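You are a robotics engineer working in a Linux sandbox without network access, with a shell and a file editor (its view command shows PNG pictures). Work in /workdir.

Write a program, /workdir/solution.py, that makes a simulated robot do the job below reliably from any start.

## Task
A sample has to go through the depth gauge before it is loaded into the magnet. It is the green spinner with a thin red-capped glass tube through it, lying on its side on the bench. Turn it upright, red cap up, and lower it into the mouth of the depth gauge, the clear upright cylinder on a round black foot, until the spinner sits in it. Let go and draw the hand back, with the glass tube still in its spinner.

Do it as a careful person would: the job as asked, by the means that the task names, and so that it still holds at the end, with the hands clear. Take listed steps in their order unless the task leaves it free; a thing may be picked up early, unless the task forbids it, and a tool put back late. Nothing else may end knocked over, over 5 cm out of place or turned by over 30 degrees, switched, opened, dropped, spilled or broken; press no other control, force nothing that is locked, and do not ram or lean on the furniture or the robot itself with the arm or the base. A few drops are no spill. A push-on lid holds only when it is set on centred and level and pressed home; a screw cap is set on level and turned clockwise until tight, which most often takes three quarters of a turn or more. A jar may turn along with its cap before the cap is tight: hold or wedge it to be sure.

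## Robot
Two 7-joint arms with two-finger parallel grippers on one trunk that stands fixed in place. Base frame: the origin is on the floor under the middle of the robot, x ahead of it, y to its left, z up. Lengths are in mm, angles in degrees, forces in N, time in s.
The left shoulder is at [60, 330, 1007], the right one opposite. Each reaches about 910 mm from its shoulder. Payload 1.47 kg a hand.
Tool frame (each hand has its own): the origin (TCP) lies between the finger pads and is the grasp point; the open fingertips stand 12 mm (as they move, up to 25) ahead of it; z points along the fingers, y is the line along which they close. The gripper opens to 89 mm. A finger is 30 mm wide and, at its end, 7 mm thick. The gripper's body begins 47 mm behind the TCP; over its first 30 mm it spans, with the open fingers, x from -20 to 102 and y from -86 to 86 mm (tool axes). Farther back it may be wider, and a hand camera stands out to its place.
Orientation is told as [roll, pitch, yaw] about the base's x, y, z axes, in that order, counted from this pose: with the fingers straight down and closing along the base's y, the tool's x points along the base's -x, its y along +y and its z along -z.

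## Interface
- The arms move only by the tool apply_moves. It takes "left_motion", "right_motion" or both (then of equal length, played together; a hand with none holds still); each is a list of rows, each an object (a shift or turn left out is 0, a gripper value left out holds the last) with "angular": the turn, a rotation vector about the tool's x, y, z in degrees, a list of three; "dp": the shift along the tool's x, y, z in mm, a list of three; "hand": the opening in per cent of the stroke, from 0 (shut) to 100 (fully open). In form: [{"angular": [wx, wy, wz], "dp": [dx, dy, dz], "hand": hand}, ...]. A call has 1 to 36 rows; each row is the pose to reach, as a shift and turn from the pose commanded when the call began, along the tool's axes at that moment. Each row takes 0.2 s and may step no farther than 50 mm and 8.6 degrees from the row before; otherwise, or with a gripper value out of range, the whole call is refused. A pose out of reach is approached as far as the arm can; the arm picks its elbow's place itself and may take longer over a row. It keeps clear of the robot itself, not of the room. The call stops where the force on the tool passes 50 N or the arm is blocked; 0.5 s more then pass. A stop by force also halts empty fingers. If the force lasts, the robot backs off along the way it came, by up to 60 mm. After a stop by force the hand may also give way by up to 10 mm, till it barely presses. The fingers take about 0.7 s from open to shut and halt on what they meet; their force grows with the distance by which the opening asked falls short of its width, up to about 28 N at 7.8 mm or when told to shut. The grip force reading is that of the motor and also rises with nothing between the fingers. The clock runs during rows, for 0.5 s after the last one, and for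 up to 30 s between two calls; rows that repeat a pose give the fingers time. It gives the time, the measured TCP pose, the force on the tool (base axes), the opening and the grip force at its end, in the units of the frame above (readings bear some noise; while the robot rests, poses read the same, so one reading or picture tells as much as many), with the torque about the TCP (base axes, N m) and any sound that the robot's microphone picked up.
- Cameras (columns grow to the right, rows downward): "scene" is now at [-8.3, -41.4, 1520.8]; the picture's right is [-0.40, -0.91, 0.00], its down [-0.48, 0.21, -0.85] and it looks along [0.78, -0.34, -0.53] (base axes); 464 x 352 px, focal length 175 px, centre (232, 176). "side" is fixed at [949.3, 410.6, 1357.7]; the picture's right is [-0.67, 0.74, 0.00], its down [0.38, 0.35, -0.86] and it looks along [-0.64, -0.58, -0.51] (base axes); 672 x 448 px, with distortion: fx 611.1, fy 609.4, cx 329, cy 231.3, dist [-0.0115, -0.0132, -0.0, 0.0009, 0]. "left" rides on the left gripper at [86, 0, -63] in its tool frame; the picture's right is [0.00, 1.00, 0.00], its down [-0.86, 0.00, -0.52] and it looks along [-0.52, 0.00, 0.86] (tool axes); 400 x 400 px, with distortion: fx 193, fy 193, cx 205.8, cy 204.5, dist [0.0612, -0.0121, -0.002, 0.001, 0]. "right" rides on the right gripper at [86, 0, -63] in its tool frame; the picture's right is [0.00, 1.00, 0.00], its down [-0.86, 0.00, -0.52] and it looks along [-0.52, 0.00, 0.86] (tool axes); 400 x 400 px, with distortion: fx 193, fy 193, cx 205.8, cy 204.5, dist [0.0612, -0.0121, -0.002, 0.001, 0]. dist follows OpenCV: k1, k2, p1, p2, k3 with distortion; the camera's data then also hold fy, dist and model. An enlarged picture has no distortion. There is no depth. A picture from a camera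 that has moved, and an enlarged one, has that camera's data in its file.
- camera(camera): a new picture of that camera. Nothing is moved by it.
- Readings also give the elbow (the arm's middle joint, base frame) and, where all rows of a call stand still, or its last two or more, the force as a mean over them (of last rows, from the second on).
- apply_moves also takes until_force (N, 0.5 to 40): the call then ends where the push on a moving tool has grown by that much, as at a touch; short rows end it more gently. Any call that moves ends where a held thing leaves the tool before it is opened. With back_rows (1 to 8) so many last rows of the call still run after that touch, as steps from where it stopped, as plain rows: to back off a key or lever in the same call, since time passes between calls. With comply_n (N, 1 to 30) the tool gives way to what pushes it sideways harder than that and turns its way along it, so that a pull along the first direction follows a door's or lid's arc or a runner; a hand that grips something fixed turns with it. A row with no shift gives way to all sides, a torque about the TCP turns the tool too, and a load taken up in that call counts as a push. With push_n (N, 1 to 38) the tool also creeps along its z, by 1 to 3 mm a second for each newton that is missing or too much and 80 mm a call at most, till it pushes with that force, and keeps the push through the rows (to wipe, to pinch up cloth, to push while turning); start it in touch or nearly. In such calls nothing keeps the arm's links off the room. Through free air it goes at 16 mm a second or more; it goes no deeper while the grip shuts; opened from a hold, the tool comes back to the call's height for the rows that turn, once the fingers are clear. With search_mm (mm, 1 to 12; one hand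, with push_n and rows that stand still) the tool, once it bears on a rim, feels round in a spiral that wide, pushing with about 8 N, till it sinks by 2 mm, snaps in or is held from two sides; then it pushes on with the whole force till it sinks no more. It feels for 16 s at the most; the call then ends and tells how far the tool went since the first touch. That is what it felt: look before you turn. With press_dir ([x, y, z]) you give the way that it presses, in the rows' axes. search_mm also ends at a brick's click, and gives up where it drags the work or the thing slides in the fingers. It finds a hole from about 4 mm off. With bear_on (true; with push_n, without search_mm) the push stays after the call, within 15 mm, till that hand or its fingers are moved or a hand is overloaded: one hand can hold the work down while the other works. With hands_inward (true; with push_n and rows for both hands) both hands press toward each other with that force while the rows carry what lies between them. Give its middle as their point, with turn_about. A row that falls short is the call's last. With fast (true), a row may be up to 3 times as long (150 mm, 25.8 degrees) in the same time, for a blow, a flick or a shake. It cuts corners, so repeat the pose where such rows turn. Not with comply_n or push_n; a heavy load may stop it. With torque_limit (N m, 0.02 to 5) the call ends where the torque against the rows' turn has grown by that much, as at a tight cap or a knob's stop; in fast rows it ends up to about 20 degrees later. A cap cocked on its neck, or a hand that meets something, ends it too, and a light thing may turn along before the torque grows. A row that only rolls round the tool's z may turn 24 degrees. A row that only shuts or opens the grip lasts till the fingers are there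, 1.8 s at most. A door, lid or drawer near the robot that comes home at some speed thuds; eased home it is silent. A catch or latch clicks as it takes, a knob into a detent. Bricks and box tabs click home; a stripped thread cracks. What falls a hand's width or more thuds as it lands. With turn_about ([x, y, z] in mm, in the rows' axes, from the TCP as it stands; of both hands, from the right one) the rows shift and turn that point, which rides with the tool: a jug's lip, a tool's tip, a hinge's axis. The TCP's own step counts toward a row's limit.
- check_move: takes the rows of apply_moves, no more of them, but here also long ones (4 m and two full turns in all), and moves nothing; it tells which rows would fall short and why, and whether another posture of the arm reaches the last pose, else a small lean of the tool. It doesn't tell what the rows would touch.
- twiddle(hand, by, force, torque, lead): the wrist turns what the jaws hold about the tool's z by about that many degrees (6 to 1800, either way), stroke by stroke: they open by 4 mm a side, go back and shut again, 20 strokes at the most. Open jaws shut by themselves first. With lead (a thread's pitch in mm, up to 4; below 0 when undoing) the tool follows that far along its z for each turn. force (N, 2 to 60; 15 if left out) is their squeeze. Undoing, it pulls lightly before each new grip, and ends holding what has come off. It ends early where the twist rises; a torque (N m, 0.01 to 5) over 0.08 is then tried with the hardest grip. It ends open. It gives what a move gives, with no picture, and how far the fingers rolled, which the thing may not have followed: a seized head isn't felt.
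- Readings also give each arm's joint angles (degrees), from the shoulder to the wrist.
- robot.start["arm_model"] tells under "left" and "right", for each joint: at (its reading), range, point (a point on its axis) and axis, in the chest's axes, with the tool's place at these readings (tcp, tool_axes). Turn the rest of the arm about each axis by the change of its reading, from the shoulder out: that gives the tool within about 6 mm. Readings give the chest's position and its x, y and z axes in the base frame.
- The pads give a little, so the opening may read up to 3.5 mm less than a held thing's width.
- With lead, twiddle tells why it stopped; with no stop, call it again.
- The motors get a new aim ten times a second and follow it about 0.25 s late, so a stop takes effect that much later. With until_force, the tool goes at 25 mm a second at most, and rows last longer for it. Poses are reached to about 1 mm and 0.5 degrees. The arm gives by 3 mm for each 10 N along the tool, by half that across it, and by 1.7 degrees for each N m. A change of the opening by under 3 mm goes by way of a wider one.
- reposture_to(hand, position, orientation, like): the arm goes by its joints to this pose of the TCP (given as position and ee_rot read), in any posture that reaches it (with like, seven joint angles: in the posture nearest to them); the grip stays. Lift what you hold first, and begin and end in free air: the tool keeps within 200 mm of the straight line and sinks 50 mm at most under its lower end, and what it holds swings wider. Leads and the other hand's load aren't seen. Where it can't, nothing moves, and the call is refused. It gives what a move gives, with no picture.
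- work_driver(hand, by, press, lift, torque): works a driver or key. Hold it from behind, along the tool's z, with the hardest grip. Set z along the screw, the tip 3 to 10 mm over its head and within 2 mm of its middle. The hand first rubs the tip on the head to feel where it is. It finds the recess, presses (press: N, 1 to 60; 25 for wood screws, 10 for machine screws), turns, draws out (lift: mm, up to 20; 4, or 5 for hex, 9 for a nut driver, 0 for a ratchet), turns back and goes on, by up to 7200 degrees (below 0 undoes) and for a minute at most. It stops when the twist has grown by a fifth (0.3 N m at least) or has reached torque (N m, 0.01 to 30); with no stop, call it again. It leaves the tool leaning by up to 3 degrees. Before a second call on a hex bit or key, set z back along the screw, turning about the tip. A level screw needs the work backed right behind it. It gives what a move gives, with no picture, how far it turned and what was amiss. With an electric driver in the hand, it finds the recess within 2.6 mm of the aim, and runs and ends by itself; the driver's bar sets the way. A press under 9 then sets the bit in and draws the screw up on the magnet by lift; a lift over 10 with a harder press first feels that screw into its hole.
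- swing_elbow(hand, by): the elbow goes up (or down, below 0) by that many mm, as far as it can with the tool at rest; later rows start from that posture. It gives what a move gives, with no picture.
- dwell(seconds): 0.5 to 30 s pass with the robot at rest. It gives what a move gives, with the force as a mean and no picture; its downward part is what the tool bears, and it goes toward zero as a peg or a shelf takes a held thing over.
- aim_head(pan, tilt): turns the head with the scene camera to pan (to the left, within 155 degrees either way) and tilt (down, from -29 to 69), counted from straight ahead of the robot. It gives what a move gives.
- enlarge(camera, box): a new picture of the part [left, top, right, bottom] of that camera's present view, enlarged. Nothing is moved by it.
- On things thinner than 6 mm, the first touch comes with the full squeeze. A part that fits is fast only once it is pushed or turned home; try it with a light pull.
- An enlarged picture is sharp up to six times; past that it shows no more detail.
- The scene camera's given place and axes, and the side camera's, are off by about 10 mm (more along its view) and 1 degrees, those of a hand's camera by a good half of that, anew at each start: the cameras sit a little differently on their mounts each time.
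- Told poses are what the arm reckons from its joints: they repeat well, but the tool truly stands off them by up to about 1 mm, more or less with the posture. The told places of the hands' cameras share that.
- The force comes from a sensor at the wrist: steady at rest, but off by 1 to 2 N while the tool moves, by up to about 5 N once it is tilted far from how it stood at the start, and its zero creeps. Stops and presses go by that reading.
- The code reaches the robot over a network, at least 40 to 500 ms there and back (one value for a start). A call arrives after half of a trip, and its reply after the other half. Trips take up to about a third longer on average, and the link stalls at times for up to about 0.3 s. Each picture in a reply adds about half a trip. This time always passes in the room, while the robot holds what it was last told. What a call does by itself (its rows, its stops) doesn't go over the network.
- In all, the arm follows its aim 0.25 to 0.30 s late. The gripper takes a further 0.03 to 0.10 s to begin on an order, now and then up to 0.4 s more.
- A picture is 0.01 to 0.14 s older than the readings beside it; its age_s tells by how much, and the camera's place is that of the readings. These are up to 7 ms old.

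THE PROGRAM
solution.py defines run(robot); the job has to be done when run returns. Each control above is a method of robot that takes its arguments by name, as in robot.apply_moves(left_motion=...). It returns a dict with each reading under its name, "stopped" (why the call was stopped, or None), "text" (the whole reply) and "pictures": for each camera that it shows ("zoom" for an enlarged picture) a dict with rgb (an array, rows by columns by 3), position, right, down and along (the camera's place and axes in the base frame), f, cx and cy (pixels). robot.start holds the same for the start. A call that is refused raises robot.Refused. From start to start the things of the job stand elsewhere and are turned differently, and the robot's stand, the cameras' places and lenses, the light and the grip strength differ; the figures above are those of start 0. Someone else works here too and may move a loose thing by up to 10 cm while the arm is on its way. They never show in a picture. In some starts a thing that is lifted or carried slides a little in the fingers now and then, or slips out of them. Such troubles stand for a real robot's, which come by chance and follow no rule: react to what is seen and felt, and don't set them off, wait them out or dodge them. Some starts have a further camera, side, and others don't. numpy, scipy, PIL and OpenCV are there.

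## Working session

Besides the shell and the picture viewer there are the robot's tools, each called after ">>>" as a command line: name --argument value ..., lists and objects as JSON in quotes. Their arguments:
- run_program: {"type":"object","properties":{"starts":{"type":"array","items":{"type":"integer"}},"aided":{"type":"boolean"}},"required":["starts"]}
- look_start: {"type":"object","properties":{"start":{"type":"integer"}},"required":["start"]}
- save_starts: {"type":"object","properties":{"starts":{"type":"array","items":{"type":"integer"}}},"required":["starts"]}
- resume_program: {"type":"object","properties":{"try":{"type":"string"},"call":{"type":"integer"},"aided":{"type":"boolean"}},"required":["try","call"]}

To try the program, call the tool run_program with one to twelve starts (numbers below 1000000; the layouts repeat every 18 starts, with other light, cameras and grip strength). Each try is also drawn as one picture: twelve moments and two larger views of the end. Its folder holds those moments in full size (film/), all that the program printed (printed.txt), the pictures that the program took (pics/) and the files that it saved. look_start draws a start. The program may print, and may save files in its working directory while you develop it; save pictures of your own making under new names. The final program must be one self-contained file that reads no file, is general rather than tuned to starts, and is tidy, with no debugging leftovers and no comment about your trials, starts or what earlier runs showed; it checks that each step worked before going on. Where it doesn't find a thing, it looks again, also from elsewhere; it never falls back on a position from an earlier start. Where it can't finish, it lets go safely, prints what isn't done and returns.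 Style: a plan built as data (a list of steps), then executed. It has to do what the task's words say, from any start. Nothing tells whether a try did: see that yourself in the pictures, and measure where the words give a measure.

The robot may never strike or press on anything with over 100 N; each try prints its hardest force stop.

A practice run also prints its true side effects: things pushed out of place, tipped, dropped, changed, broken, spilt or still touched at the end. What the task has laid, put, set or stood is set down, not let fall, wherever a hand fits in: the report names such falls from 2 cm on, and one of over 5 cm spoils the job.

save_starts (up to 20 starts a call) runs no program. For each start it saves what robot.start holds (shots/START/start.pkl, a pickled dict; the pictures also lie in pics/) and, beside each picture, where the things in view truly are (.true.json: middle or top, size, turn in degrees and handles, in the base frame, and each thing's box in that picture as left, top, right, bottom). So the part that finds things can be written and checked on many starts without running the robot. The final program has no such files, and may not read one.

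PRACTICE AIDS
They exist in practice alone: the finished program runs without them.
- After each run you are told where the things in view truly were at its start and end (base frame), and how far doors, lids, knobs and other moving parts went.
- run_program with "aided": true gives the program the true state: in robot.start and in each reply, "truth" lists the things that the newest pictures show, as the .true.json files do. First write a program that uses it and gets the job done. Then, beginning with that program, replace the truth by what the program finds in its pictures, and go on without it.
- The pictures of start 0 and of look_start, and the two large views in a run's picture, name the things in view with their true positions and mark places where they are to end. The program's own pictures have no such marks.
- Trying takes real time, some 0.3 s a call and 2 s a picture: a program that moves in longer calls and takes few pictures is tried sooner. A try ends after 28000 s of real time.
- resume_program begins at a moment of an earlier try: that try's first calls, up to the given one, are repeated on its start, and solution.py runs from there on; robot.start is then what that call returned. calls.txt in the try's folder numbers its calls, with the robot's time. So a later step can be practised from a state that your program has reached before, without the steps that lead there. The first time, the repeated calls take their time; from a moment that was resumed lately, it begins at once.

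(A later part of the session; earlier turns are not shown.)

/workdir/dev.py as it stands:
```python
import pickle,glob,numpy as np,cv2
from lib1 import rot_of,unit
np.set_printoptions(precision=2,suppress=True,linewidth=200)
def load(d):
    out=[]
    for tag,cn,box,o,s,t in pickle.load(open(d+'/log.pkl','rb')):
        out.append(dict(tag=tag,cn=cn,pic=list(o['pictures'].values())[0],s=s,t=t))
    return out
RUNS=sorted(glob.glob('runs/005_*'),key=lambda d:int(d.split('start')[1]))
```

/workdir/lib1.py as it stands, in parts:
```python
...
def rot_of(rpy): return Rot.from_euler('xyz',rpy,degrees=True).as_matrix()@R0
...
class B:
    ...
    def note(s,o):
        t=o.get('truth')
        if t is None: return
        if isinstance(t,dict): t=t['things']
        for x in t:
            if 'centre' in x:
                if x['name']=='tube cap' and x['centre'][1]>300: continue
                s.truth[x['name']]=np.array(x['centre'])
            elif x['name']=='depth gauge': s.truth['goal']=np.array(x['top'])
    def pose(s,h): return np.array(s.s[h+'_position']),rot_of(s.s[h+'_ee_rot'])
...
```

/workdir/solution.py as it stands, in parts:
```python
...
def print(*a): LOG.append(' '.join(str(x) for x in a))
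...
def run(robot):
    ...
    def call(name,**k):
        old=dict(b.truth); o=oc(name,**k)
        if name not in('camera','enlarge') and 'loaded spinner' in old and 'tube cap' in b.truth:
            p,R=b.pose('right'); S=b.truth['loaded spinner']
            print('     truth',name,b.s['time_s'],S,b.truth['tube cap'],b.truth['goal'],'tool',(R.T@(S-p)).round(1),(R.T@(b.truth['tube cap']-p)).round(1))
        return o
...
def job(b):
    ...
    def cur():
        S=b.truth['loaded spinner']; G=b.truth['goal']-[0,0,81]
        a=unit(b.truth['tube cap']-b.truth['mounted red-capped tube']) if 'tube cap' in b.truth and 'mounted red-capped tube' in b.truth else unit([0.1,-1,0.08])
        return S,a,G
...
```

View /workdir/tmp/m1.png

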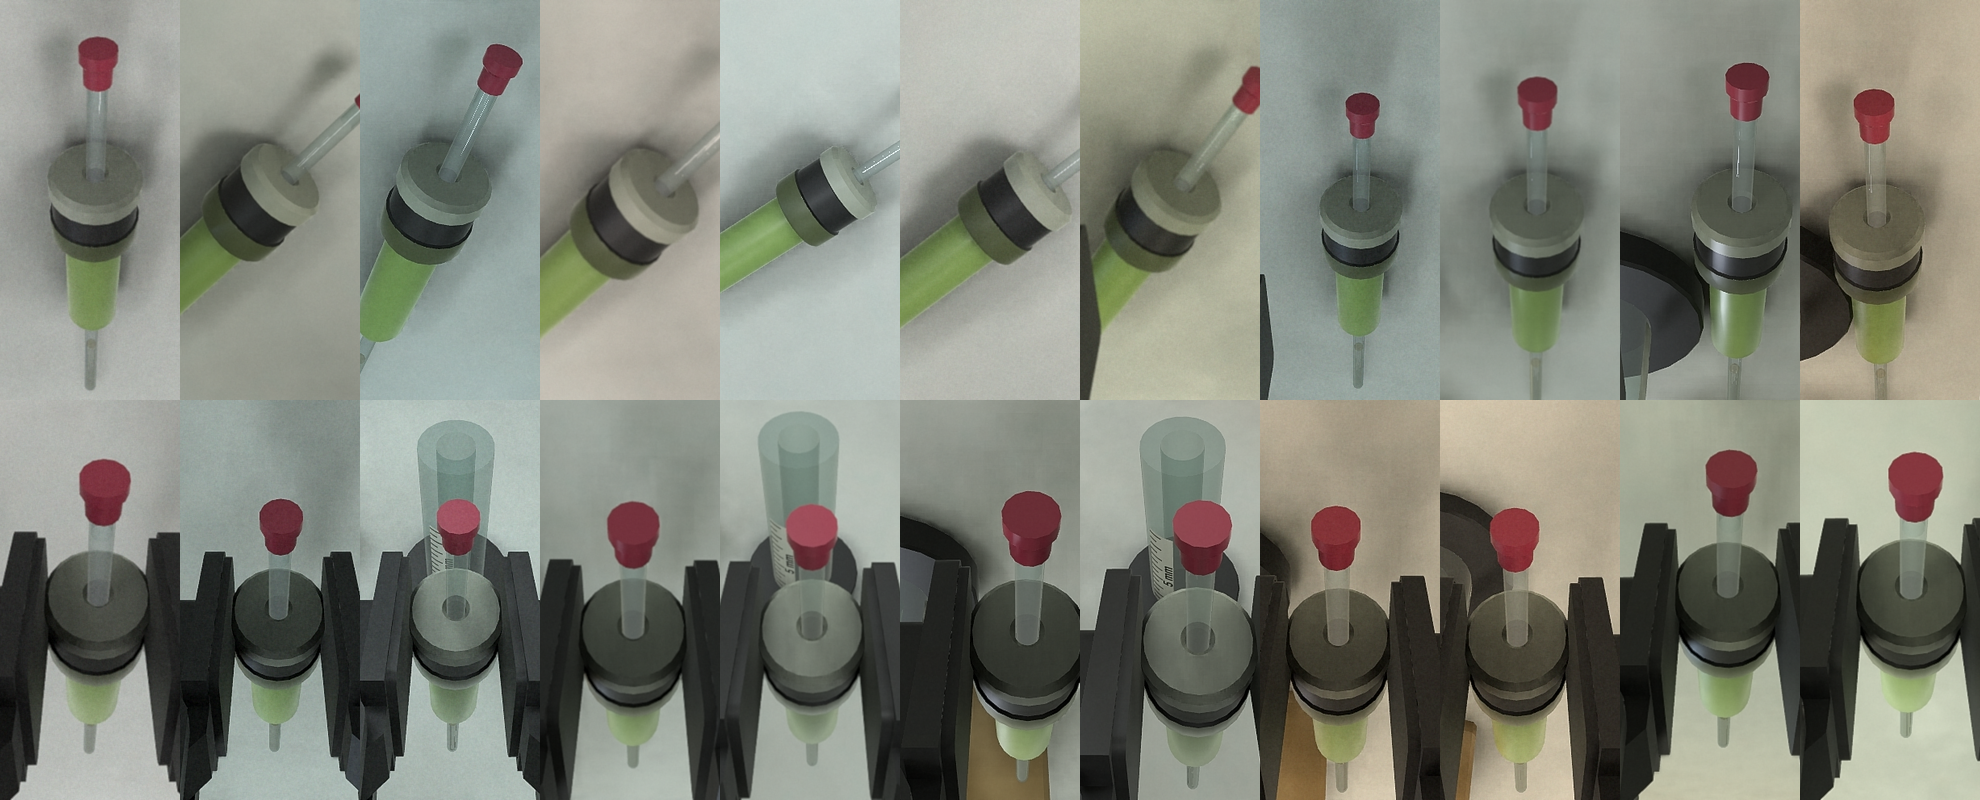

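```bash
cd /workdir; mkdir -p src; cat > src/a_geometry.py <<'E'
"""Stand the loaded NMR spinner upright in the depth gauge.

The spinner is gripped by its head with the hand camera on the side of the red cap, so that
the one camera later sees both the held sample and the gauge's foot between the fingers.
Lengths are in mm, angles in degrees, forces in N.
"""
from dataclasses import dataclass, replace

import cv2
import numpy as np
from scipy.ndimage import gaussian_filter1d, map_coordinates, uniform_filter1d
from scipy.spatial.transform import Rotation

UP = np.array([0.0, 0.0, 1.0])
FLAT = np.array([1.0, 1.0, 0.0])

# Round parts as (radius, from, to) along their axis: the sample's count from the middle of
# the spinner toward the cap, the gauge's from the bench upward.
STEM = (8.5, -37.0, 13.0)
HEAD = (12.5, 13.0, 37.0)
BAND = (12.0, 21.0, 31.0)
TUBE = (2.5, -105.0, 73.0)
CAP_NECK = (3.5, 66.5, 72.0)
CAP_TOP = (4.4, 72.0, 75.5)
FOOT = (36.0, 0.0, 12.0)
COLUMN = (19.0, 12.0, 131.0)


# ---------------------------------------------------------------------------- geometry

def unit(v):
    v = np.asarray(v, float)
    return v / np.maximum(np.linalg.norm(v, axis=-1, keepdims=True), 1e-9)


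def length(v):
    return np.linalg.norm(v, axis=-1)


def turn(rotvec):
    return Rotation.from_rotvec(rotvec, degrees=True).as_matrix()


def rotvec_of(matrix):
    return Rotation.from_matrix(matrix).as_rotvec(degrees=True)


def bearing(v):
    return np.degrees(np.arctan2(v[1], v[0]))


def direction(angle):
    return np.array([np.cos(np.radians(angle)), np.sin(np.radians(angle)), 0.0])


def angle_between(a, b):
    return np.degrees(np.arccos(np.clip(unit(a) @ unit(b), -1, 1)))


@dataclass(frozen=True)
class Pose:
    """A frame: its origin, and its axes as columns."""
    p: np.ndarray
    R: np.ndarray

    def __matmul__(self, other):
        return Pose(self.p + self.R @ other.p, self.R @ other.R)

    def inverse(self):
        return Pose(-self.R.T @ self.p, self.R.T)

    def place(self, points):
        return np.asarray(points, float) @ self.R.T + self.p

    def local(self, points):
        return (np.asarray(points, float) - self.p) @ self.R

    def shifted(self, by):
        return Pose(self.p + by, self.R)


@dataclass(frozen=True)
class Sample:
    """The spinner's middle, its axis toward the cap, and how far the tube is pushed up in it."""
    middle: np.ndarray
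    axis: np.ndarray
    slide: float = 0.0

    def at(self, along):
        return self.middle + np.multiply.outer(along, self.axis)

    def moved(self, pose):
        return Sample(pose.place(self.middle), pose.R @ self.axis, self.slide)

    @property
    def tip(self):
        return self.at(TUBE[1] + self.slide)


def fingertip(gap):
    """How far the fingertips stand ahead of the TCP; they swing on links of 55 mm."""
    return np.sqrt(55.0 ** 2 - (gap / 2 - 9.0) ** 2) - 30.05

E
cat > src/b_vision.py <<'E'

# ---------------------------------------------------------------------------- pictures

def ramp(x, low, high):
    return np.clip((x - low) / (high - low), 0, 1).astype(np.float32)


class View:
    """An undistorted picture, with the bench's grey scaled to one, and the pose of its camera.

    A hand's view also knows the tool's pose and opening, to tell what the fingers hide.
    """

    def __init__(self, picture, camera, tool=None, gap=None):
        self.camera, self.tool, self.gap = camera, tool, gap
        self.f = picture["f"]
        self.centre = np.array([picture["cx"], picture["cy"]]) - 0.5
        rgb = np.asarray(picture["rgb"], np.float32)
        pixels = rgb[::4, ::4].reshape(-1, 3)
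        level = pixels.min(axis=1)
        white = np.median(pixels[level >= np.percentile(level, 75)], axis=0)
        self.rgb = rgb / np.maximum(white, 1)
        self.size = np.array(rgb.shape[1::-1])
        r, g, b = np.moveaxis(cv2.GaussianBlur(self.rgb, (0, 0), 0.7), 2, 0)
        total = r + g + b + 0.15
        self.masks = {
            "dark": ramp(np.maximum(np.maximum(r, g), b), 0.70, 0.35),
            "red": ramp((r - g) / total, 0.08, 0.20) * ramp((b - g) / total, -0.06, -0.02),
            "green": ramp((g - b) / total, 0.0, 0.16) * ramp((g - r) / total, -0.03, 0.01),
        }

    def project(self, points):
        local = self.camera.local(points)
        return self.centre + self.f * local[..., :2] / np.maximum(local[..., 2:], 1.0)

    def rays(self, pixels):
        xy = (pixels - self.centre) / self.f
        return unit(np.concatenate([xy, np.ones_like(xy[..., :1])], axis=-1) @ self.camera.R.T)

    def shows(self, points):
        """Which points lie in the picture and not behind the gripper."""
        pixels = self.project(points)
        seen = np.all((pixels > 4) & (pixels < self.size - 5), axis=-1)
        if self.tool is not None:
            eye = self.tool.local(self.camera.p)
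            ray = self.tool.local(points) - eye
            for face in (15.0, -15.0):
                share = (face - eye[0]) / np.minimum(ray[..., 0], -1e-6)
                cross = eye + share[..., None] * ray
                finger = (np.abs(cross[..., 1]) > self.gap / 2 - 0.7) & (cross[..., 2] < fingertip(self.gap) + 1)
                seen &= ~((share < 1) & (finger | (cross[..., 2] < -44)))
        return seen

    def read(self, image, points, outside=0.0):
        """The image's values where a two-dimensional array of points appears."""
        pixels = np.clip(self.project(points), -9, 9000).astype(np.float32)
        return cv2.remap(image, pixels, None, cv2.INTER_LINEAR, borderValue=outside)

    def edges(self, colour, points, normals, reach):
        """Rays to where the colour ends near these outline points, and which were found."""
        pixels = self.project(points)
        across = unit(self.project(points + 0.1 * normals) - pixels)
        steps = np.arange(-reach - 3, reach + 3.01, 0.5)
        where = (pixels[:, None] + steps[:, None] * across[:, None]).transpose(2, 0, 1)[::-1]
        mask = uniform_filter1d(map_coordinates(self.masks[colour], where, order=1, mode="nearest"), 5, axis=1)
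        drop = np.maximum(mask[:, 2:-10] - mask[:, 10:-2], 0)
        profile = np.stack([map_coordinates(self.rgb[..., c], where, order=1, mode="nearest") for c in range(3)], -1)
        if colour != "dark":
            profile -= 0.7 * profile.mean(axis=-1, keepdims=True)
        slope = length(gaussian_filter1d(profile, 1.6, axis=1, order=1))
        rows = np.arange(len(points))
        best = np.argmax(drop * slope[:, 6:-6] * (1 - 0.3 * np.abs(steps[6:-6]) / reach), axis=1)
        found = drop[rows, best] > 0.1
        peak = best + 4 + np.argmax(slope[rows[:, None], best[:, None] + np.arange(4, 9)], axis=1)
        before, top, after = (slope[rows, peak + k] for k in (-1, 0, 1))
        offset = steps[peak] + np.clip(0.25 * (after - before) / np.maximum(2 * top - before - after, 1e-6), -0.5, 0.5)
        return self.rays(pixels + offset[:, None] * across), found


# ---------------------------------------------------------------------------- outlines
# An outline is a list of (colour, points, outward normals, which points are in sight).

def edge_of(eye, points, tangents, outward, rounding=0.0):
    normals = unit(np.cross(tangents, points - eye))
    normals *= np.sign(np.sum(normals * outward, axis=-1, keepdims=True))
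    return points + rounding * normals, normals


class Lathe:
    """The edges that round parts on one axis show to an eye."""

    def __init__(self, eye, origin, axis):
        self.eye, self.origin, self.axis = eye, origin, axis
        self.height = (eye - origin) @ axis
        self.offset = eye - origin - self.height * axis
        self.front = unit(self.offset)
        self.beside = np.cross(axis, self.front)

    def spokes(self, angles):
        return np.outer(np.cos(angles), self.front) + np.outer(np.sin(angles), self.beside)

    def rim(self, colour, radius, along, end, rounding=0.0, count=48, arc=None):
        """The rim at a part's upper (end 1) or lower (end -1) end; with arc, its near side only."""
        angles = np.linspace(-np.pi, np.pi, count, endpoint=False)
        spokes = self.spokes(angles)
        core = self.origin + (along - end * rounding) * self.axis + (radius - rounding) * spokes
        wall_in_sight = np.cos(angles) * length(self.offset) > radius
        if arc is None:
            seen, outward = wall_in_sight != (end * (self.height - along) > 0), spokes + end * self.axis
        else:
            seen, outward = wall_in_sight & (np.abs(angles) < np.radians(arc)), end * self.axis
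        return (colour, *edge_of(self.eye, core, np.cross(self.axis, spokes), outward, rounding), seen)

    def flanks(self, colour, radius, start, stop, count):
        angle = np.arccos(min(radius / max(length(self.offset), 1e-6), 1.0))
        spokes = self.spokes(np.repeat([-angle, angle], count))
        along = np.tile(np.linspace(start, stop, count), 2)
        points = self.origin + np.outer(along, self.axis) + radius * spokes
        return colour, points, spokes, np.full(2 * count, angle > 0)

    def behind(self, edge, part, margin):
        """The edge without those of its points that the part hides."""
        colour, points, normals, seen = edge
        ray = points - self.eye
        rise = ray @ self.axis + 1e-9
        sideways = ray - np.outer(rise, self.axis)
        ends = (np.array([[part[1] - margin], [part[2] + margin]]) - self.height) / rise
        enter, leave = np.maximum(ends.min(axis=0), 0), np.minimum(ends.max(axis=0), 1)
        nearest = np.clip(-(sideways @ self.offset) / np.sum(sideways ** 2, axis=1), enter, leave)
        hidden = (enter < leave) & (length(self.offset + nearest[:, None] * sideways) < part[0] + margin)
        return colour, points, normals, seen & ~hidden


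P = dict(stem_round=1.5, foot_round=0.7, foot_low=0.0, band_r=12.5, band_r2=12.5,
         x1=-14.5, y1=0.3, y2=0.3, z2=-1.0, d3=0.8, y4=7.0, z5=-27.0, y6=10.0)


def sample_outline(sample, eye):
    body = Lathe(eye, sample.middle, sample.axis)
    tube = Lathe(eye, sample.at(sample.slide), sample.axis)
    small = [
        body.flanks("green", STEM[0], STEM[1] + 3, STEM[2] - 4, 16),
        body.rim("green", STEM[0], STEM[1], -1, P['stem_round']),
        tube.rim("red", CAP_TOP[0], CAP_TOP[2], 1),
        tube.flanks("red", CAP_TOP[0], CAP_TOP[1] + 0.7, CAP_TOP[2] - 0.7, 3),
        tube.behind(tube.flanks("red", CAP_NECK[0], CAP_NECK[1] + 0.7, CAP_NECK[2] - 0.7, 4), CAP_TOP, 0.2),
        tube.behind(tube.rim("red", CAP_NECK[0], CAP_NECK[1], -1, count=32), CAP_TOP, 0.2),
    ]
    band = [body.rim("dark", P['band_r'], BAND[1], -1, count=72, arc=60),
            body.rim("dark", P['band_r2'], BAND[2], 1, count=72, arc=60)]
    return [body.behind(edge, HEAD, 0.7) for edge in small] + band


def gauge_outline(foot, eye):
    gauge = Lathe(eye, foot, UP)
    return [gauge.rim("dark", FOOT[0], FOOT[1], -1, P['foot_low'], count=120),
            gauge.behind(gauge.rim("dark", FOOT[0], FOOT[2], 1, P['foot_round'], count=120), COLUMN, 1.0)]


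def finger_outline(gap, eye):
    """The straight edges of both fingers, in the tool's frame."""
    lines = [  # from, to (across the finger, out from its pad, ahead of its tip), outward
        ((P['x1'], P['y1'], -7), (P['x1'], P['y1'], -36), (-1, -1, 0)),
        ((-9, P['y2'], P['z2']), (9, P['y2'], P['z2']), (0, -1, 1)),
        ((15 - P['d3'], 3.5, -P['d3']), (15 - P['d3'], 5.5, -P['d3']), (1, 0, 1)),
        ((15, P['y4'], -5), (15, P['y4'], -15), (1, 1, 0)),
        ((15, P['y6'], -28), (15, P['y6'], -42), (1, 1, 0)),
    ]
    outline = []
    for side in (-1, 1):
        mirror = np.array([1.0, side, 1.0])
        for start, stop, outward in lines:
            points = (np.linspace(start, stop, 20) + [0, gap / 2, fingertip(gap)]) * mirror
            edge = edge_of(eye, points, points[-1] - points[0], outward * mirror)
            outline.append(("dark", *edge, np.ones(len(points), bool)))
    return outline


def fit_outline(views, model, spread, reaches):
    """Fit a model's outline to the edges in the views.

    model(x, view) gives the camera's pose and the outline for the parameters x, which are
    expected within spread of zero. Edges are sought within each of reaches (pixels) in turn.
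    Returns x and, for each colour, the share of its outline that lies on an edge.
    """
    spread = np.asarray(spread, float)
    x = np.zeros(len(spread))

    def errors(values, matches):
        result = []
        for view, found in zip(views, matches):
            camera, outline = model(values, view)
            for (_, points, normals, _), (index, rays) in zip(outline, found):
                miss = rays @ camera.R.T - unit(points[index] - camera.p)
                result.append(view.f * np.sum(normals[index] * miss, axis=1))
        return np.concatenate(result)

    for reach in reaches:
        matches, colours, sought = [], [], {}
        for view in views:
            view.camera, outline = model(x, view)
            matches.append([])
            for colour, points, normals, seen in outline:
                index = np.flatnonzero(seen & view.shows(points))
                rays, found = view.edges(colour, points[index], normals[index], reach)
                matches[-1].append((index[found], rays[found] @ view.camera.R))
                colours += [colour] * int(found.sum())
                sought[colour] = sought.get(colour, 0) + len(index)
        start = errors(x, matches)
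        slopes = np.stack([(errors(x + step, matches) - start) / 0.01 for step in 0.01 * np.eye(len(x))], axis=1)
        miss = start
        for scale in np.geomspace(reach, max(reach / 8, 0.5), 8):
            weighted = slopes.T / (1 + (miss / scale) ** 2) ** 2
            change = -np.linalg.solve(weighted @ slopes + np.diag(spread ** -2), weighted @ start + x / spread ** 2)
            miss = start + slopes @ change
        x = x + change
    fit_outline.last = (views, model, x, matches)
    on_edge = [colour for colour, error in zip(colours, miss) if abs(error) < 1.2]
    return x, {colour: on_edge.count(colour) / max(count, 15) for colour, count in sought.items()}


def reaches_for(view, point, doubt):
    """Search ranges that close in from a doubt in mm at that point."""
    first = np.clip(doubt * view.f / length(point - view.camera.p), 4, 70)
    return np.round(np.geomspace(first, 2.5, 6))


def fit_sample(view, guess, doubt, spread):
    """Refine a sample's pose. spread: along its axis, sideways, up; its yaw, its pitch; the tube's slide."""
    reference = UP if abs(guess.axis[2]) < 0.9 else view.camera.p - guess.middle
    side = unit(np.cross(reference, guess.axis))
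    frame = np.stack([guess.axis, side, np.cross(guess.axis, side)])

    def sample(x):
        axis = unit(guess.axis + np.radians(x[3:5]) @ frame[1:])
        return Sample(guess.at(25.0) + x[:3] @ frame - 25.0 * axis, axis, guess.slide + x[5])

    x, match = fit_outline([view], lambda x, v: (v.camera, sample_outline(sample(x), v.camera.p)),
                           spread, reaches_for(view, guess.middle, doubt))
    return sample(x), match


def fit_gauge(view, guess, doubt, height_spread):
    """Refine the place of the gauge's foot."""
    x, match = fit_outline([view], lambda x, v: (v.camera, gauge_outline(guess + x, v.camera.p)),
                           [50, 50, height_spread], reaches_for(view, guess, doubt))
    return guess + x, match["dark"]


def fit_mount(views, gap, guess):
    """Find a hand camera's true pose on its tool from how it sees the fingers."""
    def mount(x):
        return Pose(guess.p + x[:3], turn(x[3:]) @ guess.R)

    x, match = fit_outline(views, lambda x, v: (mount(x), finger_outline(gap, mount(x).p)),
                           [8, 8, 8, 0.3, 0.3, 0.3], [70, 45, 25, 12, 6, 3, 3])
    return mount(x), match["dark"]

E
cat >> dev.py <<'E'
import types,sys
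def mod(parts='ab'):
    src=''.join(open(f).read() for f in sorted(glob.glob('src/*.py')) if f[4] in parts)
    m=types.ModuleType('sol'); sys.modules['sol']=m; open('tmp/sol_dev.py','w').write(src); exec(compile(src,'tmp/sol_dev.py','exec'),m.__dict__); return m
def told(m,pic): return m.Pose(np.array(pic['position']),np.column_stack([pic['right'],pic['down'],pic['along']]))
def toolof(m,s,h='right'): return m.Pose(np.array(s[h+'_position']),rot_of(s[h+'_ee_rot']))
def draw(m,k=2,last=None):
    views,model,x,matches=last or m.fit_outline.last; ims=[]
    for v,mt in zip(views,matches):
        v.camera,ol=model(x,v)
        im=cv2.resize(np.clip(v.rgb[...,::-1]*190,0,255).astype(np.uint8),None,fx=k,fy=k,interpolation=cv2.INTER_CUBIC)
        for (c,P,N,seen),(idx,rays) in zip(ol,mt):
            for u in v.project(P[seen&v.shows(P)]): cv2.circle(im,tuple(np.round((u+.5)*k-.5).astype(int).tolist()),1,(255,255,0),-1)
            for u in v.centre+v.f*rays[:,:2]/rays[:,2:]: cv2.circle(im,tuple(np.round((u+.5)*k-.5).astype(int).tolist()),1,(0,0,255),-1)
        ims.append(im)
    return np.hstack(ims)
def resid(m,last,x=None):
    views,model,x0,matches=last; out=[]
    for v,mt in zip(views,matches):
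        cam,ol=model(x0 if x is None else x,v)
        for (c,P,N,seen),(idx,rays) in zip(ol,mt):
            out.append(v.f*np.sum(N[idx]*(rays@cam.R.T-m.unit(P[idx]-cam.p)),axis=1))
    return out
E
python3 - <<'E'
from dev import *
import time
m=mod()
ims=[]
for d in RUNS:
    L=load(d); F=[e for e in L if e['tag'] in('fingerA','fingerB')]
    for pair in (F[:2],F[2:4]):
        g=toolof(m,pair[0]['s']).inverse()@told(m,pair[0]['pic'])
        t=time.time()
        mt,q=m.fit_mount([m.View(e['pic'],g) for e in pair],pair[0]['s']['right_finger_gap'],g)
        print(d[-7:],mt.p,m.fit_outline.last[2],round(q,2),round(time.time()-t,2))
    if d.endswith(('t8','t9')): ims.append(draw(m))
cv2.imwrite('tmp/m1.png',np.vstack(ims))
E
```

```text
_start1 [ 82.08  -1.22 -63.46] [-3.95 -0.84 -1.02  0.12  0.01 -0.3 ] 0.41 0.14
_start1 [ 82.01  -1.14 -63.58] [-4.21 -0.71 -1.58 -0.01 -0.04 -0.06] 0.4 0.14
_start2 [ 89.89   5.34 -67.63] [ 3.54  5.86 -5.19  0.28 -0.09  0.09] 0.52 0.14
_start2 [ 89.86   4.36 -67.6 ] [ 4.36  4.55 -5.23 -0.04 -0.04 -0.06] 0.46 0.13
_start3 [ 82.72   2.64 -63.74] [-2.81  2.54 -3.24 -0.02 -0.08  0.21] 0.45 0.13
_start3 [ 83.04   1.24 -63.5 ] [-3.47  1.56 -1.04 -0.3  -0.08 -0.03] 0.43 0.12
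_start4 [ 83.81  -1.02 -58.52] [-1.16 -1.92  2.92  0.07 -0.03 -0.34] 0.52 0.14
_start4 [ 82.22  -0.59 -57.95] [-4.21  0.36  4.26 -0.5   0.    0.77] 0.4 0.14
_start5 [ 91.43   1.03 -68.2 ] [ 5.64  1.46 -5.98  0.13 -0.11 -0.09] 0.41 0.15
_start5 [ 90.37  -0.25 -66.92] [ 4.85 -0.59 -4.18 -0.1  -0.14 -0.27] 0.51 0.15
_start6 [ 85.39  -2.1  -54.5 ] [ 0.71 -1.68  7.06  0.32 -0.07 -0.39] 0.55 0.13
_start6 [ 85.45  -2.23 -54.34] [-0.44 -2.59  8.14  0.42 -0.06 -0.43] 0.55 0.12
_start7 [ 90.91   2.68 -66.13] [ 5.47  2.21 -3.91 -0.27 -0.07  0.61] 0.5 0.13
_start7 [ 91.51   1.56 -66.66] [ 5.38  2.22 -4.52 -0.3  -0.02  0.31] 0.4 0.14
_start8 [ 98.01  -1.02 -73.56] [ 14.57  -0.48 -15.28   0.02  -0.16   0.12] 0.62 0.15
_start8 [ 97.78  -1.95 -73.43] [ 14.13  -2.   -15.07  -0.27  -0.24   0.01] 0.56 0.14
_start9 [ 88.68  -0.65 -59.62] [ 2.38 -0.58  2.51  0.09 -0.02 -0.41] 0.51 0.14
_start9 [ 88.42  -0.6  -59.2 ] [ 2.8  -1.3   3.3   0.14 -0.07 -0.33] 0.5 0.12
start10 [ 81.31  -6.46 -50.47] [-4.31 -6.38 12.12  0.07 -0.04 -0.12] 0.58 0.12
start10 [ 81.23  -6.76 -50.71] [-4.36 -6.75 12.1  -0.04 -0.09 -0.03] 0.57 0.13
start13 [ 88.44   4.4  -55.72] [ 2.3   4.26  6.36  0.15 -0.09  0.05] 0.56 0.14
start13 [ 88.19   3.86 -55.95] [ 2.87  3.91  6.65  0.04 -0.05 -0.05] 0.54 0.15
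start17 [ 81.53  -4.19 -63.34] [-3.77 -4.08 -0.85 -0.15 -0.09 -0.  ] 0.51 0.15
start17 [ 81.64  -4.63 -63.52] [-5.17 -4.02 -0.67 -0.13 -0.12 -0.03] 0.57 0.14
```

View /workdir/tmp/m1.png

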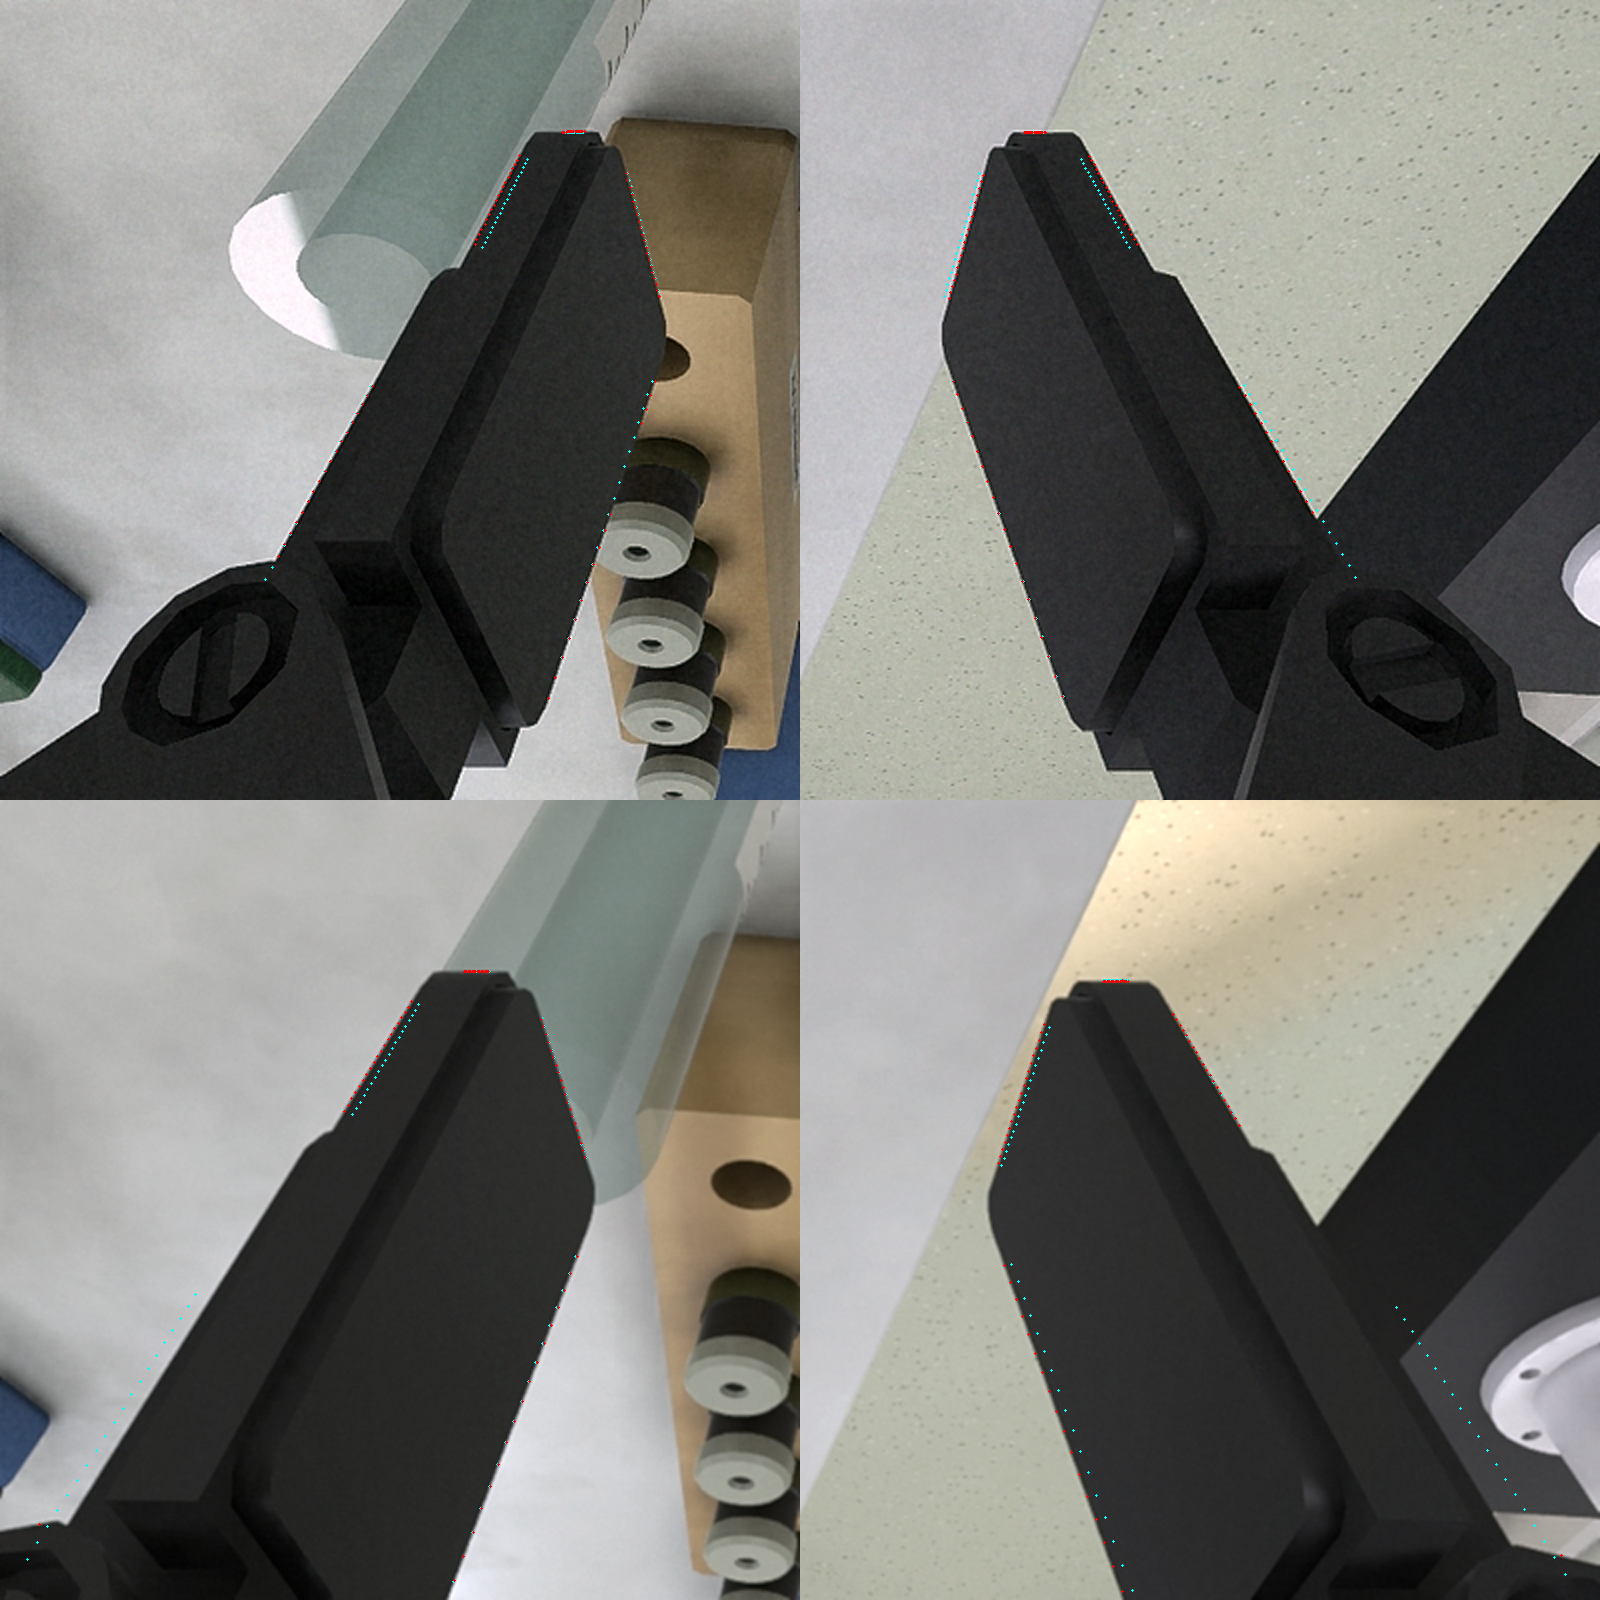

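```bash
cd /workdir; cat > bundle.py <<'E'
from dev import *
import sys,scipy.sparse as sp
m=mod()
USE_CAM=len(sys.argv)>1
G0=dict(stem_r=8.5,stem_lo=-37,stem_round=1.5,band_lo=21,band_hi=31,band_r=12.5,band_r2=12.5,neck_r=3.5,neck_lo=66.5,top_r=4.4,top_hi=75.5,foot_r=36,foot_h=12,foot_round=.7,foot_low=0.0,
  x1=-14.5,y1=.3,k1=0,y2=.3,z2=-1,k2=0,x3=14.2,z3=-.8,x4=15,y4=7.3,k4=0,x5=15,z5=-17,x6=15,y6=9.0,k6=0,gapfix=0)
GS={k:(0.3 if k[0]=='k' else 1.0) for k in G0}; GS['gapfix']=0.001
KEYS=list(G0)
def setg(g):
    g=dict(zip(KEYS,g))
    m.STEM=(g['stem_r'],g['stem_lo'],13); m.BAND=(12,g['band_lo'],g['band_hi']); m.CAP_NECK=(g['neck_r'],g['neck_lo'],72); m.CAP_TOP=(g['top_r'],72,g['top_hi']); m.FOOT=(g['foot_r'],0,g['foot_h'])
    m.P.update(g)
def finger_outline(gap,eye):
    P=m.P
    lines=[((P['x1'],P['y1']+P['k1'],-7),(P['x1'],P['y1']-P['k1'],-36),(-1,-1,0),20),
      ((-9,P['y2']+P['k2'],P['z2']),(9,P['y2']-P['k2'],P['z2']),(0,-1,1),20),
      ((P['x3'],3.5,P['z3']),(P['x3'],6,P['z3']),(1,0,1),10),
      ((P['x4'],P['y4']+P['k4'],-5),(P['x4'],P['y4']-P['k4'],-15),(1,1,0),12),
      ((P['x6'],P['y6']+P['k6'],-21),(P['x6'],P['y6']-P['k6'],-38),(1,1,0),20)]
    o=[]
    for side in(-1,1):
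        mi=np.array([1.,side,1.])
        for a,b,out,n in lines:
            pts=(np.linspace(a,b,n)+[0,gap/2,m.fingertip(gap)])*mi
            o.append(('dark',*m.edge_of(eye,pts,pts[-1]-pts[0],out*mi),np.ones(n,bool)))
    return o
m.finger_outline=finger_outline
X=[G0[k] for k in KEYS]; PR=list(X); SG=[GS[k] for k in KEYS]; NG=len(X)
def add(v,s,pr=None):
    i=len(X); X.extend(v); PR.extend(v if pr is None else pr); SG.extend(s); return list(range(i,i+len(v)))
OBS=[];MT={};VW=[]
setg(X[:NG])
for d in RUNS:
    L=load(d); F=[e for e in L if e['tag'] in('fingerA','fingerB')]
    g=toolof(m,F[0]['s']).inverse()@told(m,F[0]['pic'])
    g=m.Pose(np.mean([(toolof(m,e['s']).inverse()@told(m,e['pic'])).p for e in L if e['cn']=='right'],0),g.R)
    m.fit_mount([m.View(e['pic'],g) for e in F[:2]],F[0]['s']['right_finger_gap'],g)
    mi=add(list(m.fit_outline.last[2]),[8,8,8,.6,.6,.6],[0]*6); MT[d]=(mi,g)
    gi=add([0,0,0],[.3,.3,.05]); si=add([0]*5,[.3,.3,.3,.3,.3]); vi={}
    t0=[e for e in L if e['tag']=='look2_gauge'][0]['t']
    for e in L:
        if e['cn']!='right': continue
        tag=e['tag']; T=toolof(m,e['s']); gap=e['s']['right_finger_gap']
        Tc=told(m,e['pic'])@g.inverse()
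        T=m.Pose(Tc.p if USE_CAM else T.p,Tc.R)
        mount=lambda x,g=g: m.Pose(g.p+x[:3],m.turn(x[3:6])@g.R)
        if tag.startswith('finger'):
            OBS.append([d,tag,m.View(e['pic'],g),mi,lambda x,mount=mount,gap=gap:(mount(x),finger_outline(gap,mount(x).p))]); continue
        if '_' not in tag: continue
        key=tuple(np.round(T.p/3)); nm=tag.split('_')[0]
        def cam(x,T=T,mount=mount): return m.Pose(T.p+x[6:9],m.turn(x[9:12])@T.R)@mount(x)
        isg=tag.endswith('gauge') and np.all(e['t']['goal']==t0['goal']) and nm in('look1','look2','look3','over','mouth','end')
        iss=tag.endswith('spinner') and nm in('look1','look2','look3','pre')
        if not(isg or iss): continue
        if nm not in vi: vi[nm]=add([0]*6,[.5,.5,.5,.03,.03,.03]); VW.append((d,nm,vi[nm],Tc.p-toolof(m,e['s']).p))
        if isg:
            G=t0['goal']-[0,0,81]
            OBS.append([d,tag,m.View(e['pic'],g,T,gap),mi+vi[nm]+gi,lambda x,cam=cam,G=G:(cam(x),m.gauge_outline(G+x[12:],cam(x).p))])
        else:
            a=unit(t0['tube cap']-t0['mounted red-capped tube']); S=(t0['loaded spinner']+t0['tube cap']+t0['mounted red-capped tube']-55.8*a)/3; sd=unit(np.cross(m.UP,a))
            OBS.append([d,tag,m.View(e['pic'],g,T,gap),mi+vi[nm]+si,lambda x,cam=cam,S=S,a=a,sd=sd:(cam(x),m.sample_outline(m.Sample(S+x[12:15],unit(a+np.radians(x[15])*sd+np.radians(x[16])*m.UP)),cam(x).p))])
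X=np.array(X,float);PR=np.array(PR,float);SG=np.array(SG,float)
def res(o,x,mt):
    cam,ol=o[4](x)
    return np.concatenate([o[2].f*np.sum(N[idx]*(rays@cam.R.T-m.unit(P[idx]-cam.p)),axis=1) for (c,P,N,s),(idx,rays) in zip(ol,mt)])
for reach in (14,10,6,4,3,3):
    rows=[];R=[];Js=[]
    for o in OBS:
        setg(X[:NG]); v=o[2]; x=X[o[3]]; v.camera,ol=o[4](x); mt=[]
        for c,P,N,seen in ol:
            idx=np.flatnonzero(seen&v.shows(P)); rays,f=v.edges(c,P[idx],N[idx],reach); mt.append((idx[f],rays[f]@v.camera.R))
        r=res(o,x,mt); J=[];cols=[]
        for k,i in enumerate(o[3]):
            y=x.copy();y[k]+=.01;J.append((res(o,y,mt)-r)/.01);cols.append(i)
        for k in (range(15,NG) if o[1][0]=='f' else range(11,15) if o[1].endswith('gauge') else range(11)):
            y=X[:NG].copy();y[k]+=.01;setg(y);J.append((res(o,x,mt)-r)/.01);cols.append(k)
        Js.append((np.array(J).T,cols,r))
    dx=np.zeros(len(X))
    for sc in np.geomspace(reach/2,max(reach/6,.5),4):
        H=np.diag(SG**-2.);b=(X-PR)/SG**2
        for J,cols,r in Js:
            w=1/(1+((r+J@dx[cols])/sc)**2)**2; H[np.ix_(cols,cols)]+=(J.T*w)@J; b[cols]+=(J.T*w)@r
        dx=-np.linalg.solve(H,b)
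    X+=dx
    print(reach,{k:np.median(np.abs(np.concatenate([r+J@dx[c] for o,(J,c,r) in zip(OBS,Js) if k in o[1]]))).round(2) for k in('fingerA','fingerC','gauge','spinner')})
sd=np.sqrt(np.diag(np.linalg.inv(H)))
print(', '.join(f'{k}={X[i]:.2f}({sd[i]:.2f})' for i,k in enumerate(KEYS)))
E_=np.array([X[v[2]] for v in VW]); D=np.array([v[3] for v in VW])
print('view err std',E_.std(0),'cam-tool std',D.std(0),'corr',[np.corrcoef(E_[:,k],D[:,k])[0,1].round(2) for k in range(3)])
setg(X[:NG])
for d,(mi,g) in MT.items():
    F=[e for e in load(d) if e['tag'] in('fingerA','fingerB')]
    out=[]
    for pair in(F[:2],F[2:4]):
        mt,q=m.fit_mount([m.View(e['pic'],g) for e in pair],pair[0]['s']['right_finger_gap'],g); out+=[m.fit_outline.last[2]-X[mi],round(q,2)]
    print(d[-7:],X[mi],*out)
pickle.dump({d:(g.p+X[mi][:3],m.turn(X[mi][3:])@g.R) for d,(mi,g) in MT.items()},open('tmp/mounts.pkl','wb'))
E
time python3 bundle.py; python3 bundle.py cam | grep 'view err'
```

```text
14 {'fingerA': np.float64(0.14), 'fingerC': np.float64(0.22), 'gauge': np.float64(0.34), 'spinner': np.float64(0.29)}
10 {'fingerA': np.float64(0.11), 'fingerC': np.float64(0.21), 'gauge': np.float64(0.31), 'spinner': np.float64(0.2)}
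6 {'fingerA': np.float64(0.1), 'fingerC': np.float64(0.21), 'gauge': np.float64(0.31), 'spinner': np.float64(0.17)}
4 {'fingerA': np.float64(0.1), 'fingerC': np.float64(0.2), 'gauge': np.float64(0.31), 'spinner': np.float64(0.16)}
3 {'fingerA': np.float64(0.1), 'fingerC': np.float64(0.2), 'gauge': np.float64(0.3), 'spinner': np.float64(0.16)}
3 {'fingerA': np.float64(0.1), 'fingerC': np.float64(0.21), 'gauge': np.float64(0.3), 'spinner': np.float64(0.16)}
stem_r=8.38(0.01), stem_lo=-36.85(0.11), stem_round=2.38(0.16), band_lo=21.39(0.11), band_hi=31.28(0.11), band_r=12.63(0.05), band_r2=12.65(0.04), neck_r=3.23(0.02), neck_lo=67.18(0.11), top_r=4.18(0.02), top_hi=76.08(0.11), foot_r=35.80(0.03), foot_h=11.26(0.40), foot_round=0.63(0.53), foot_low=1.21(0.16), x1=-14.42(0.17), y1=-0.04(0.03), k1=0.00(0.01), y2=-0.05(0.02), z2=-1.31(0.18), k2=0.01(0.01), x3=15.23(0.18), z3=-1.51(0.23), x4=16.09(0.16), y4=6.88(0.04), k4=-0.01(0.01), x5=15.00(1.00), z5=-17.00(1.00), x6=8.14(0.19), y6=13.80(0.08), k6=-0.03(0.02), gapfix=0.00(0.00)
view err std [0.41 0.35 0.55 0.01 0.01 0.01] cam-tool std [0.44 0.41 0.53] corr [np.float64(0.19), np.float64(0.05), np.float64(0.47)]
_start1 [-3.95 -1.74 -0.39 -0.08 -0.16 -0.52] [-0.06  0.68 -0.17  0.21  0.1   0.23] 0.98 [-0.07  0.64 -0.18  0.2   0.1   0.22] 0.9
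_start2 [ 3.97  5.46 -4.93  0.21  0.06  0.06] [ 0.    0.   -0.05  0.01  0.02 -0.  ] 0.98 [-0.01 -0.01 -0.04  0.    0.02 -0.01] 0.84
_start3 [-3.68  2.03 -2.   -0.24  0.24  0.02] [ 0.2  -0.19  0.28 -0.08 -0.2  -0.05] 0.98 [ 0.29 -0.    0.4  -0.02 -0.28 -0.  ] 0.88
_start4 [-2.19  0.61  2.83  0.41  0.5  -0.01] [ 0.25 -0.19  0.31 -0.05 -0.23 -0.08] 0.96 [ 0.22 -0.33  0.38 -0.12 -0.27 -0.1 ] 0.65
_start5 [ 5.24  0.87 -3.94  0.07 -0.35 -0.13] [-0.14  0.06 -0.2   0.02  0.14  0.02] 0.98 [-0.14  0.07 -0.21  0.01  0.14  0.02] 0.87
_start6 [ 0.19 -0.65  7.88  0.77 -0.2   0.01] [-0.03 -0.49 -0.02 -0.16  0.02 -0.17] 0.97 [-0.02 -0.65 -0.09 -0.23  0.03 -0.23] 0.8
_start7 [ 4.77  2.26 -3.58 -0.45  0.05  0.47] [ 0.   -0.04 -0.04 -0.02  0.02 -0.01] 0.98 [ 0.01 -0.13  0.01 -0.02 -0.01 -0.05] 0.79
_start8 [ 13.82  -0.4  -14.47   0.17   0.1    0.24] [ 0.03 -0.15  0.05 -0.05 -0.03 -0.04] 0.97 [ 0.05 -0.14  0.08 -0.04 -0.04 -0.04] 0.93
_start9 [ 3.19  0.63  3.44  0.47 -0.13 -0.09] [-0.02 -0.   -0.06 -0.01  0.03 -0.  ] 0.97 [-0.08 -0.07 -0.13 -0.03  0.08 -0.02] 0.88
start10 [-4.18 -4.39 11.38  0.64  0.25  0.45] [-0.06 -0.59  0.08 -0.2  -0.02 -0.24] 1.0 [-0.06 -0.67  0.04 -0.21 -0.   -0.25] 0.98
start13 [ 3.12  2.98  6.63 -0.2  -0.08 -0.33] [-0.09  0.27 -0.08  0.06  0.07  0.1 ] 0.99 [-0.08  0.28 -0.1   0.07  0.07  0.11] 0.93
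start17 [-4.4  -2.35 -1.28  0.37  0.15  0.41] [-0.02 -0.33  0.07 -0.13 -0.01 -0.11] 0.98 [ 0.   -0.39  0.08 -0.14 -0.03 -0.11] 0.9
view err std [0.41 0.43 0.48 0.01 0.01 0.01] cam-tool std [0.44 0.41 0.53] corr [np.float64(-0.42), np.float64(-0.68), np.float64(-0.24)]
real	0m23.863s
user	0m23.450s
sys	0m0.657s
```

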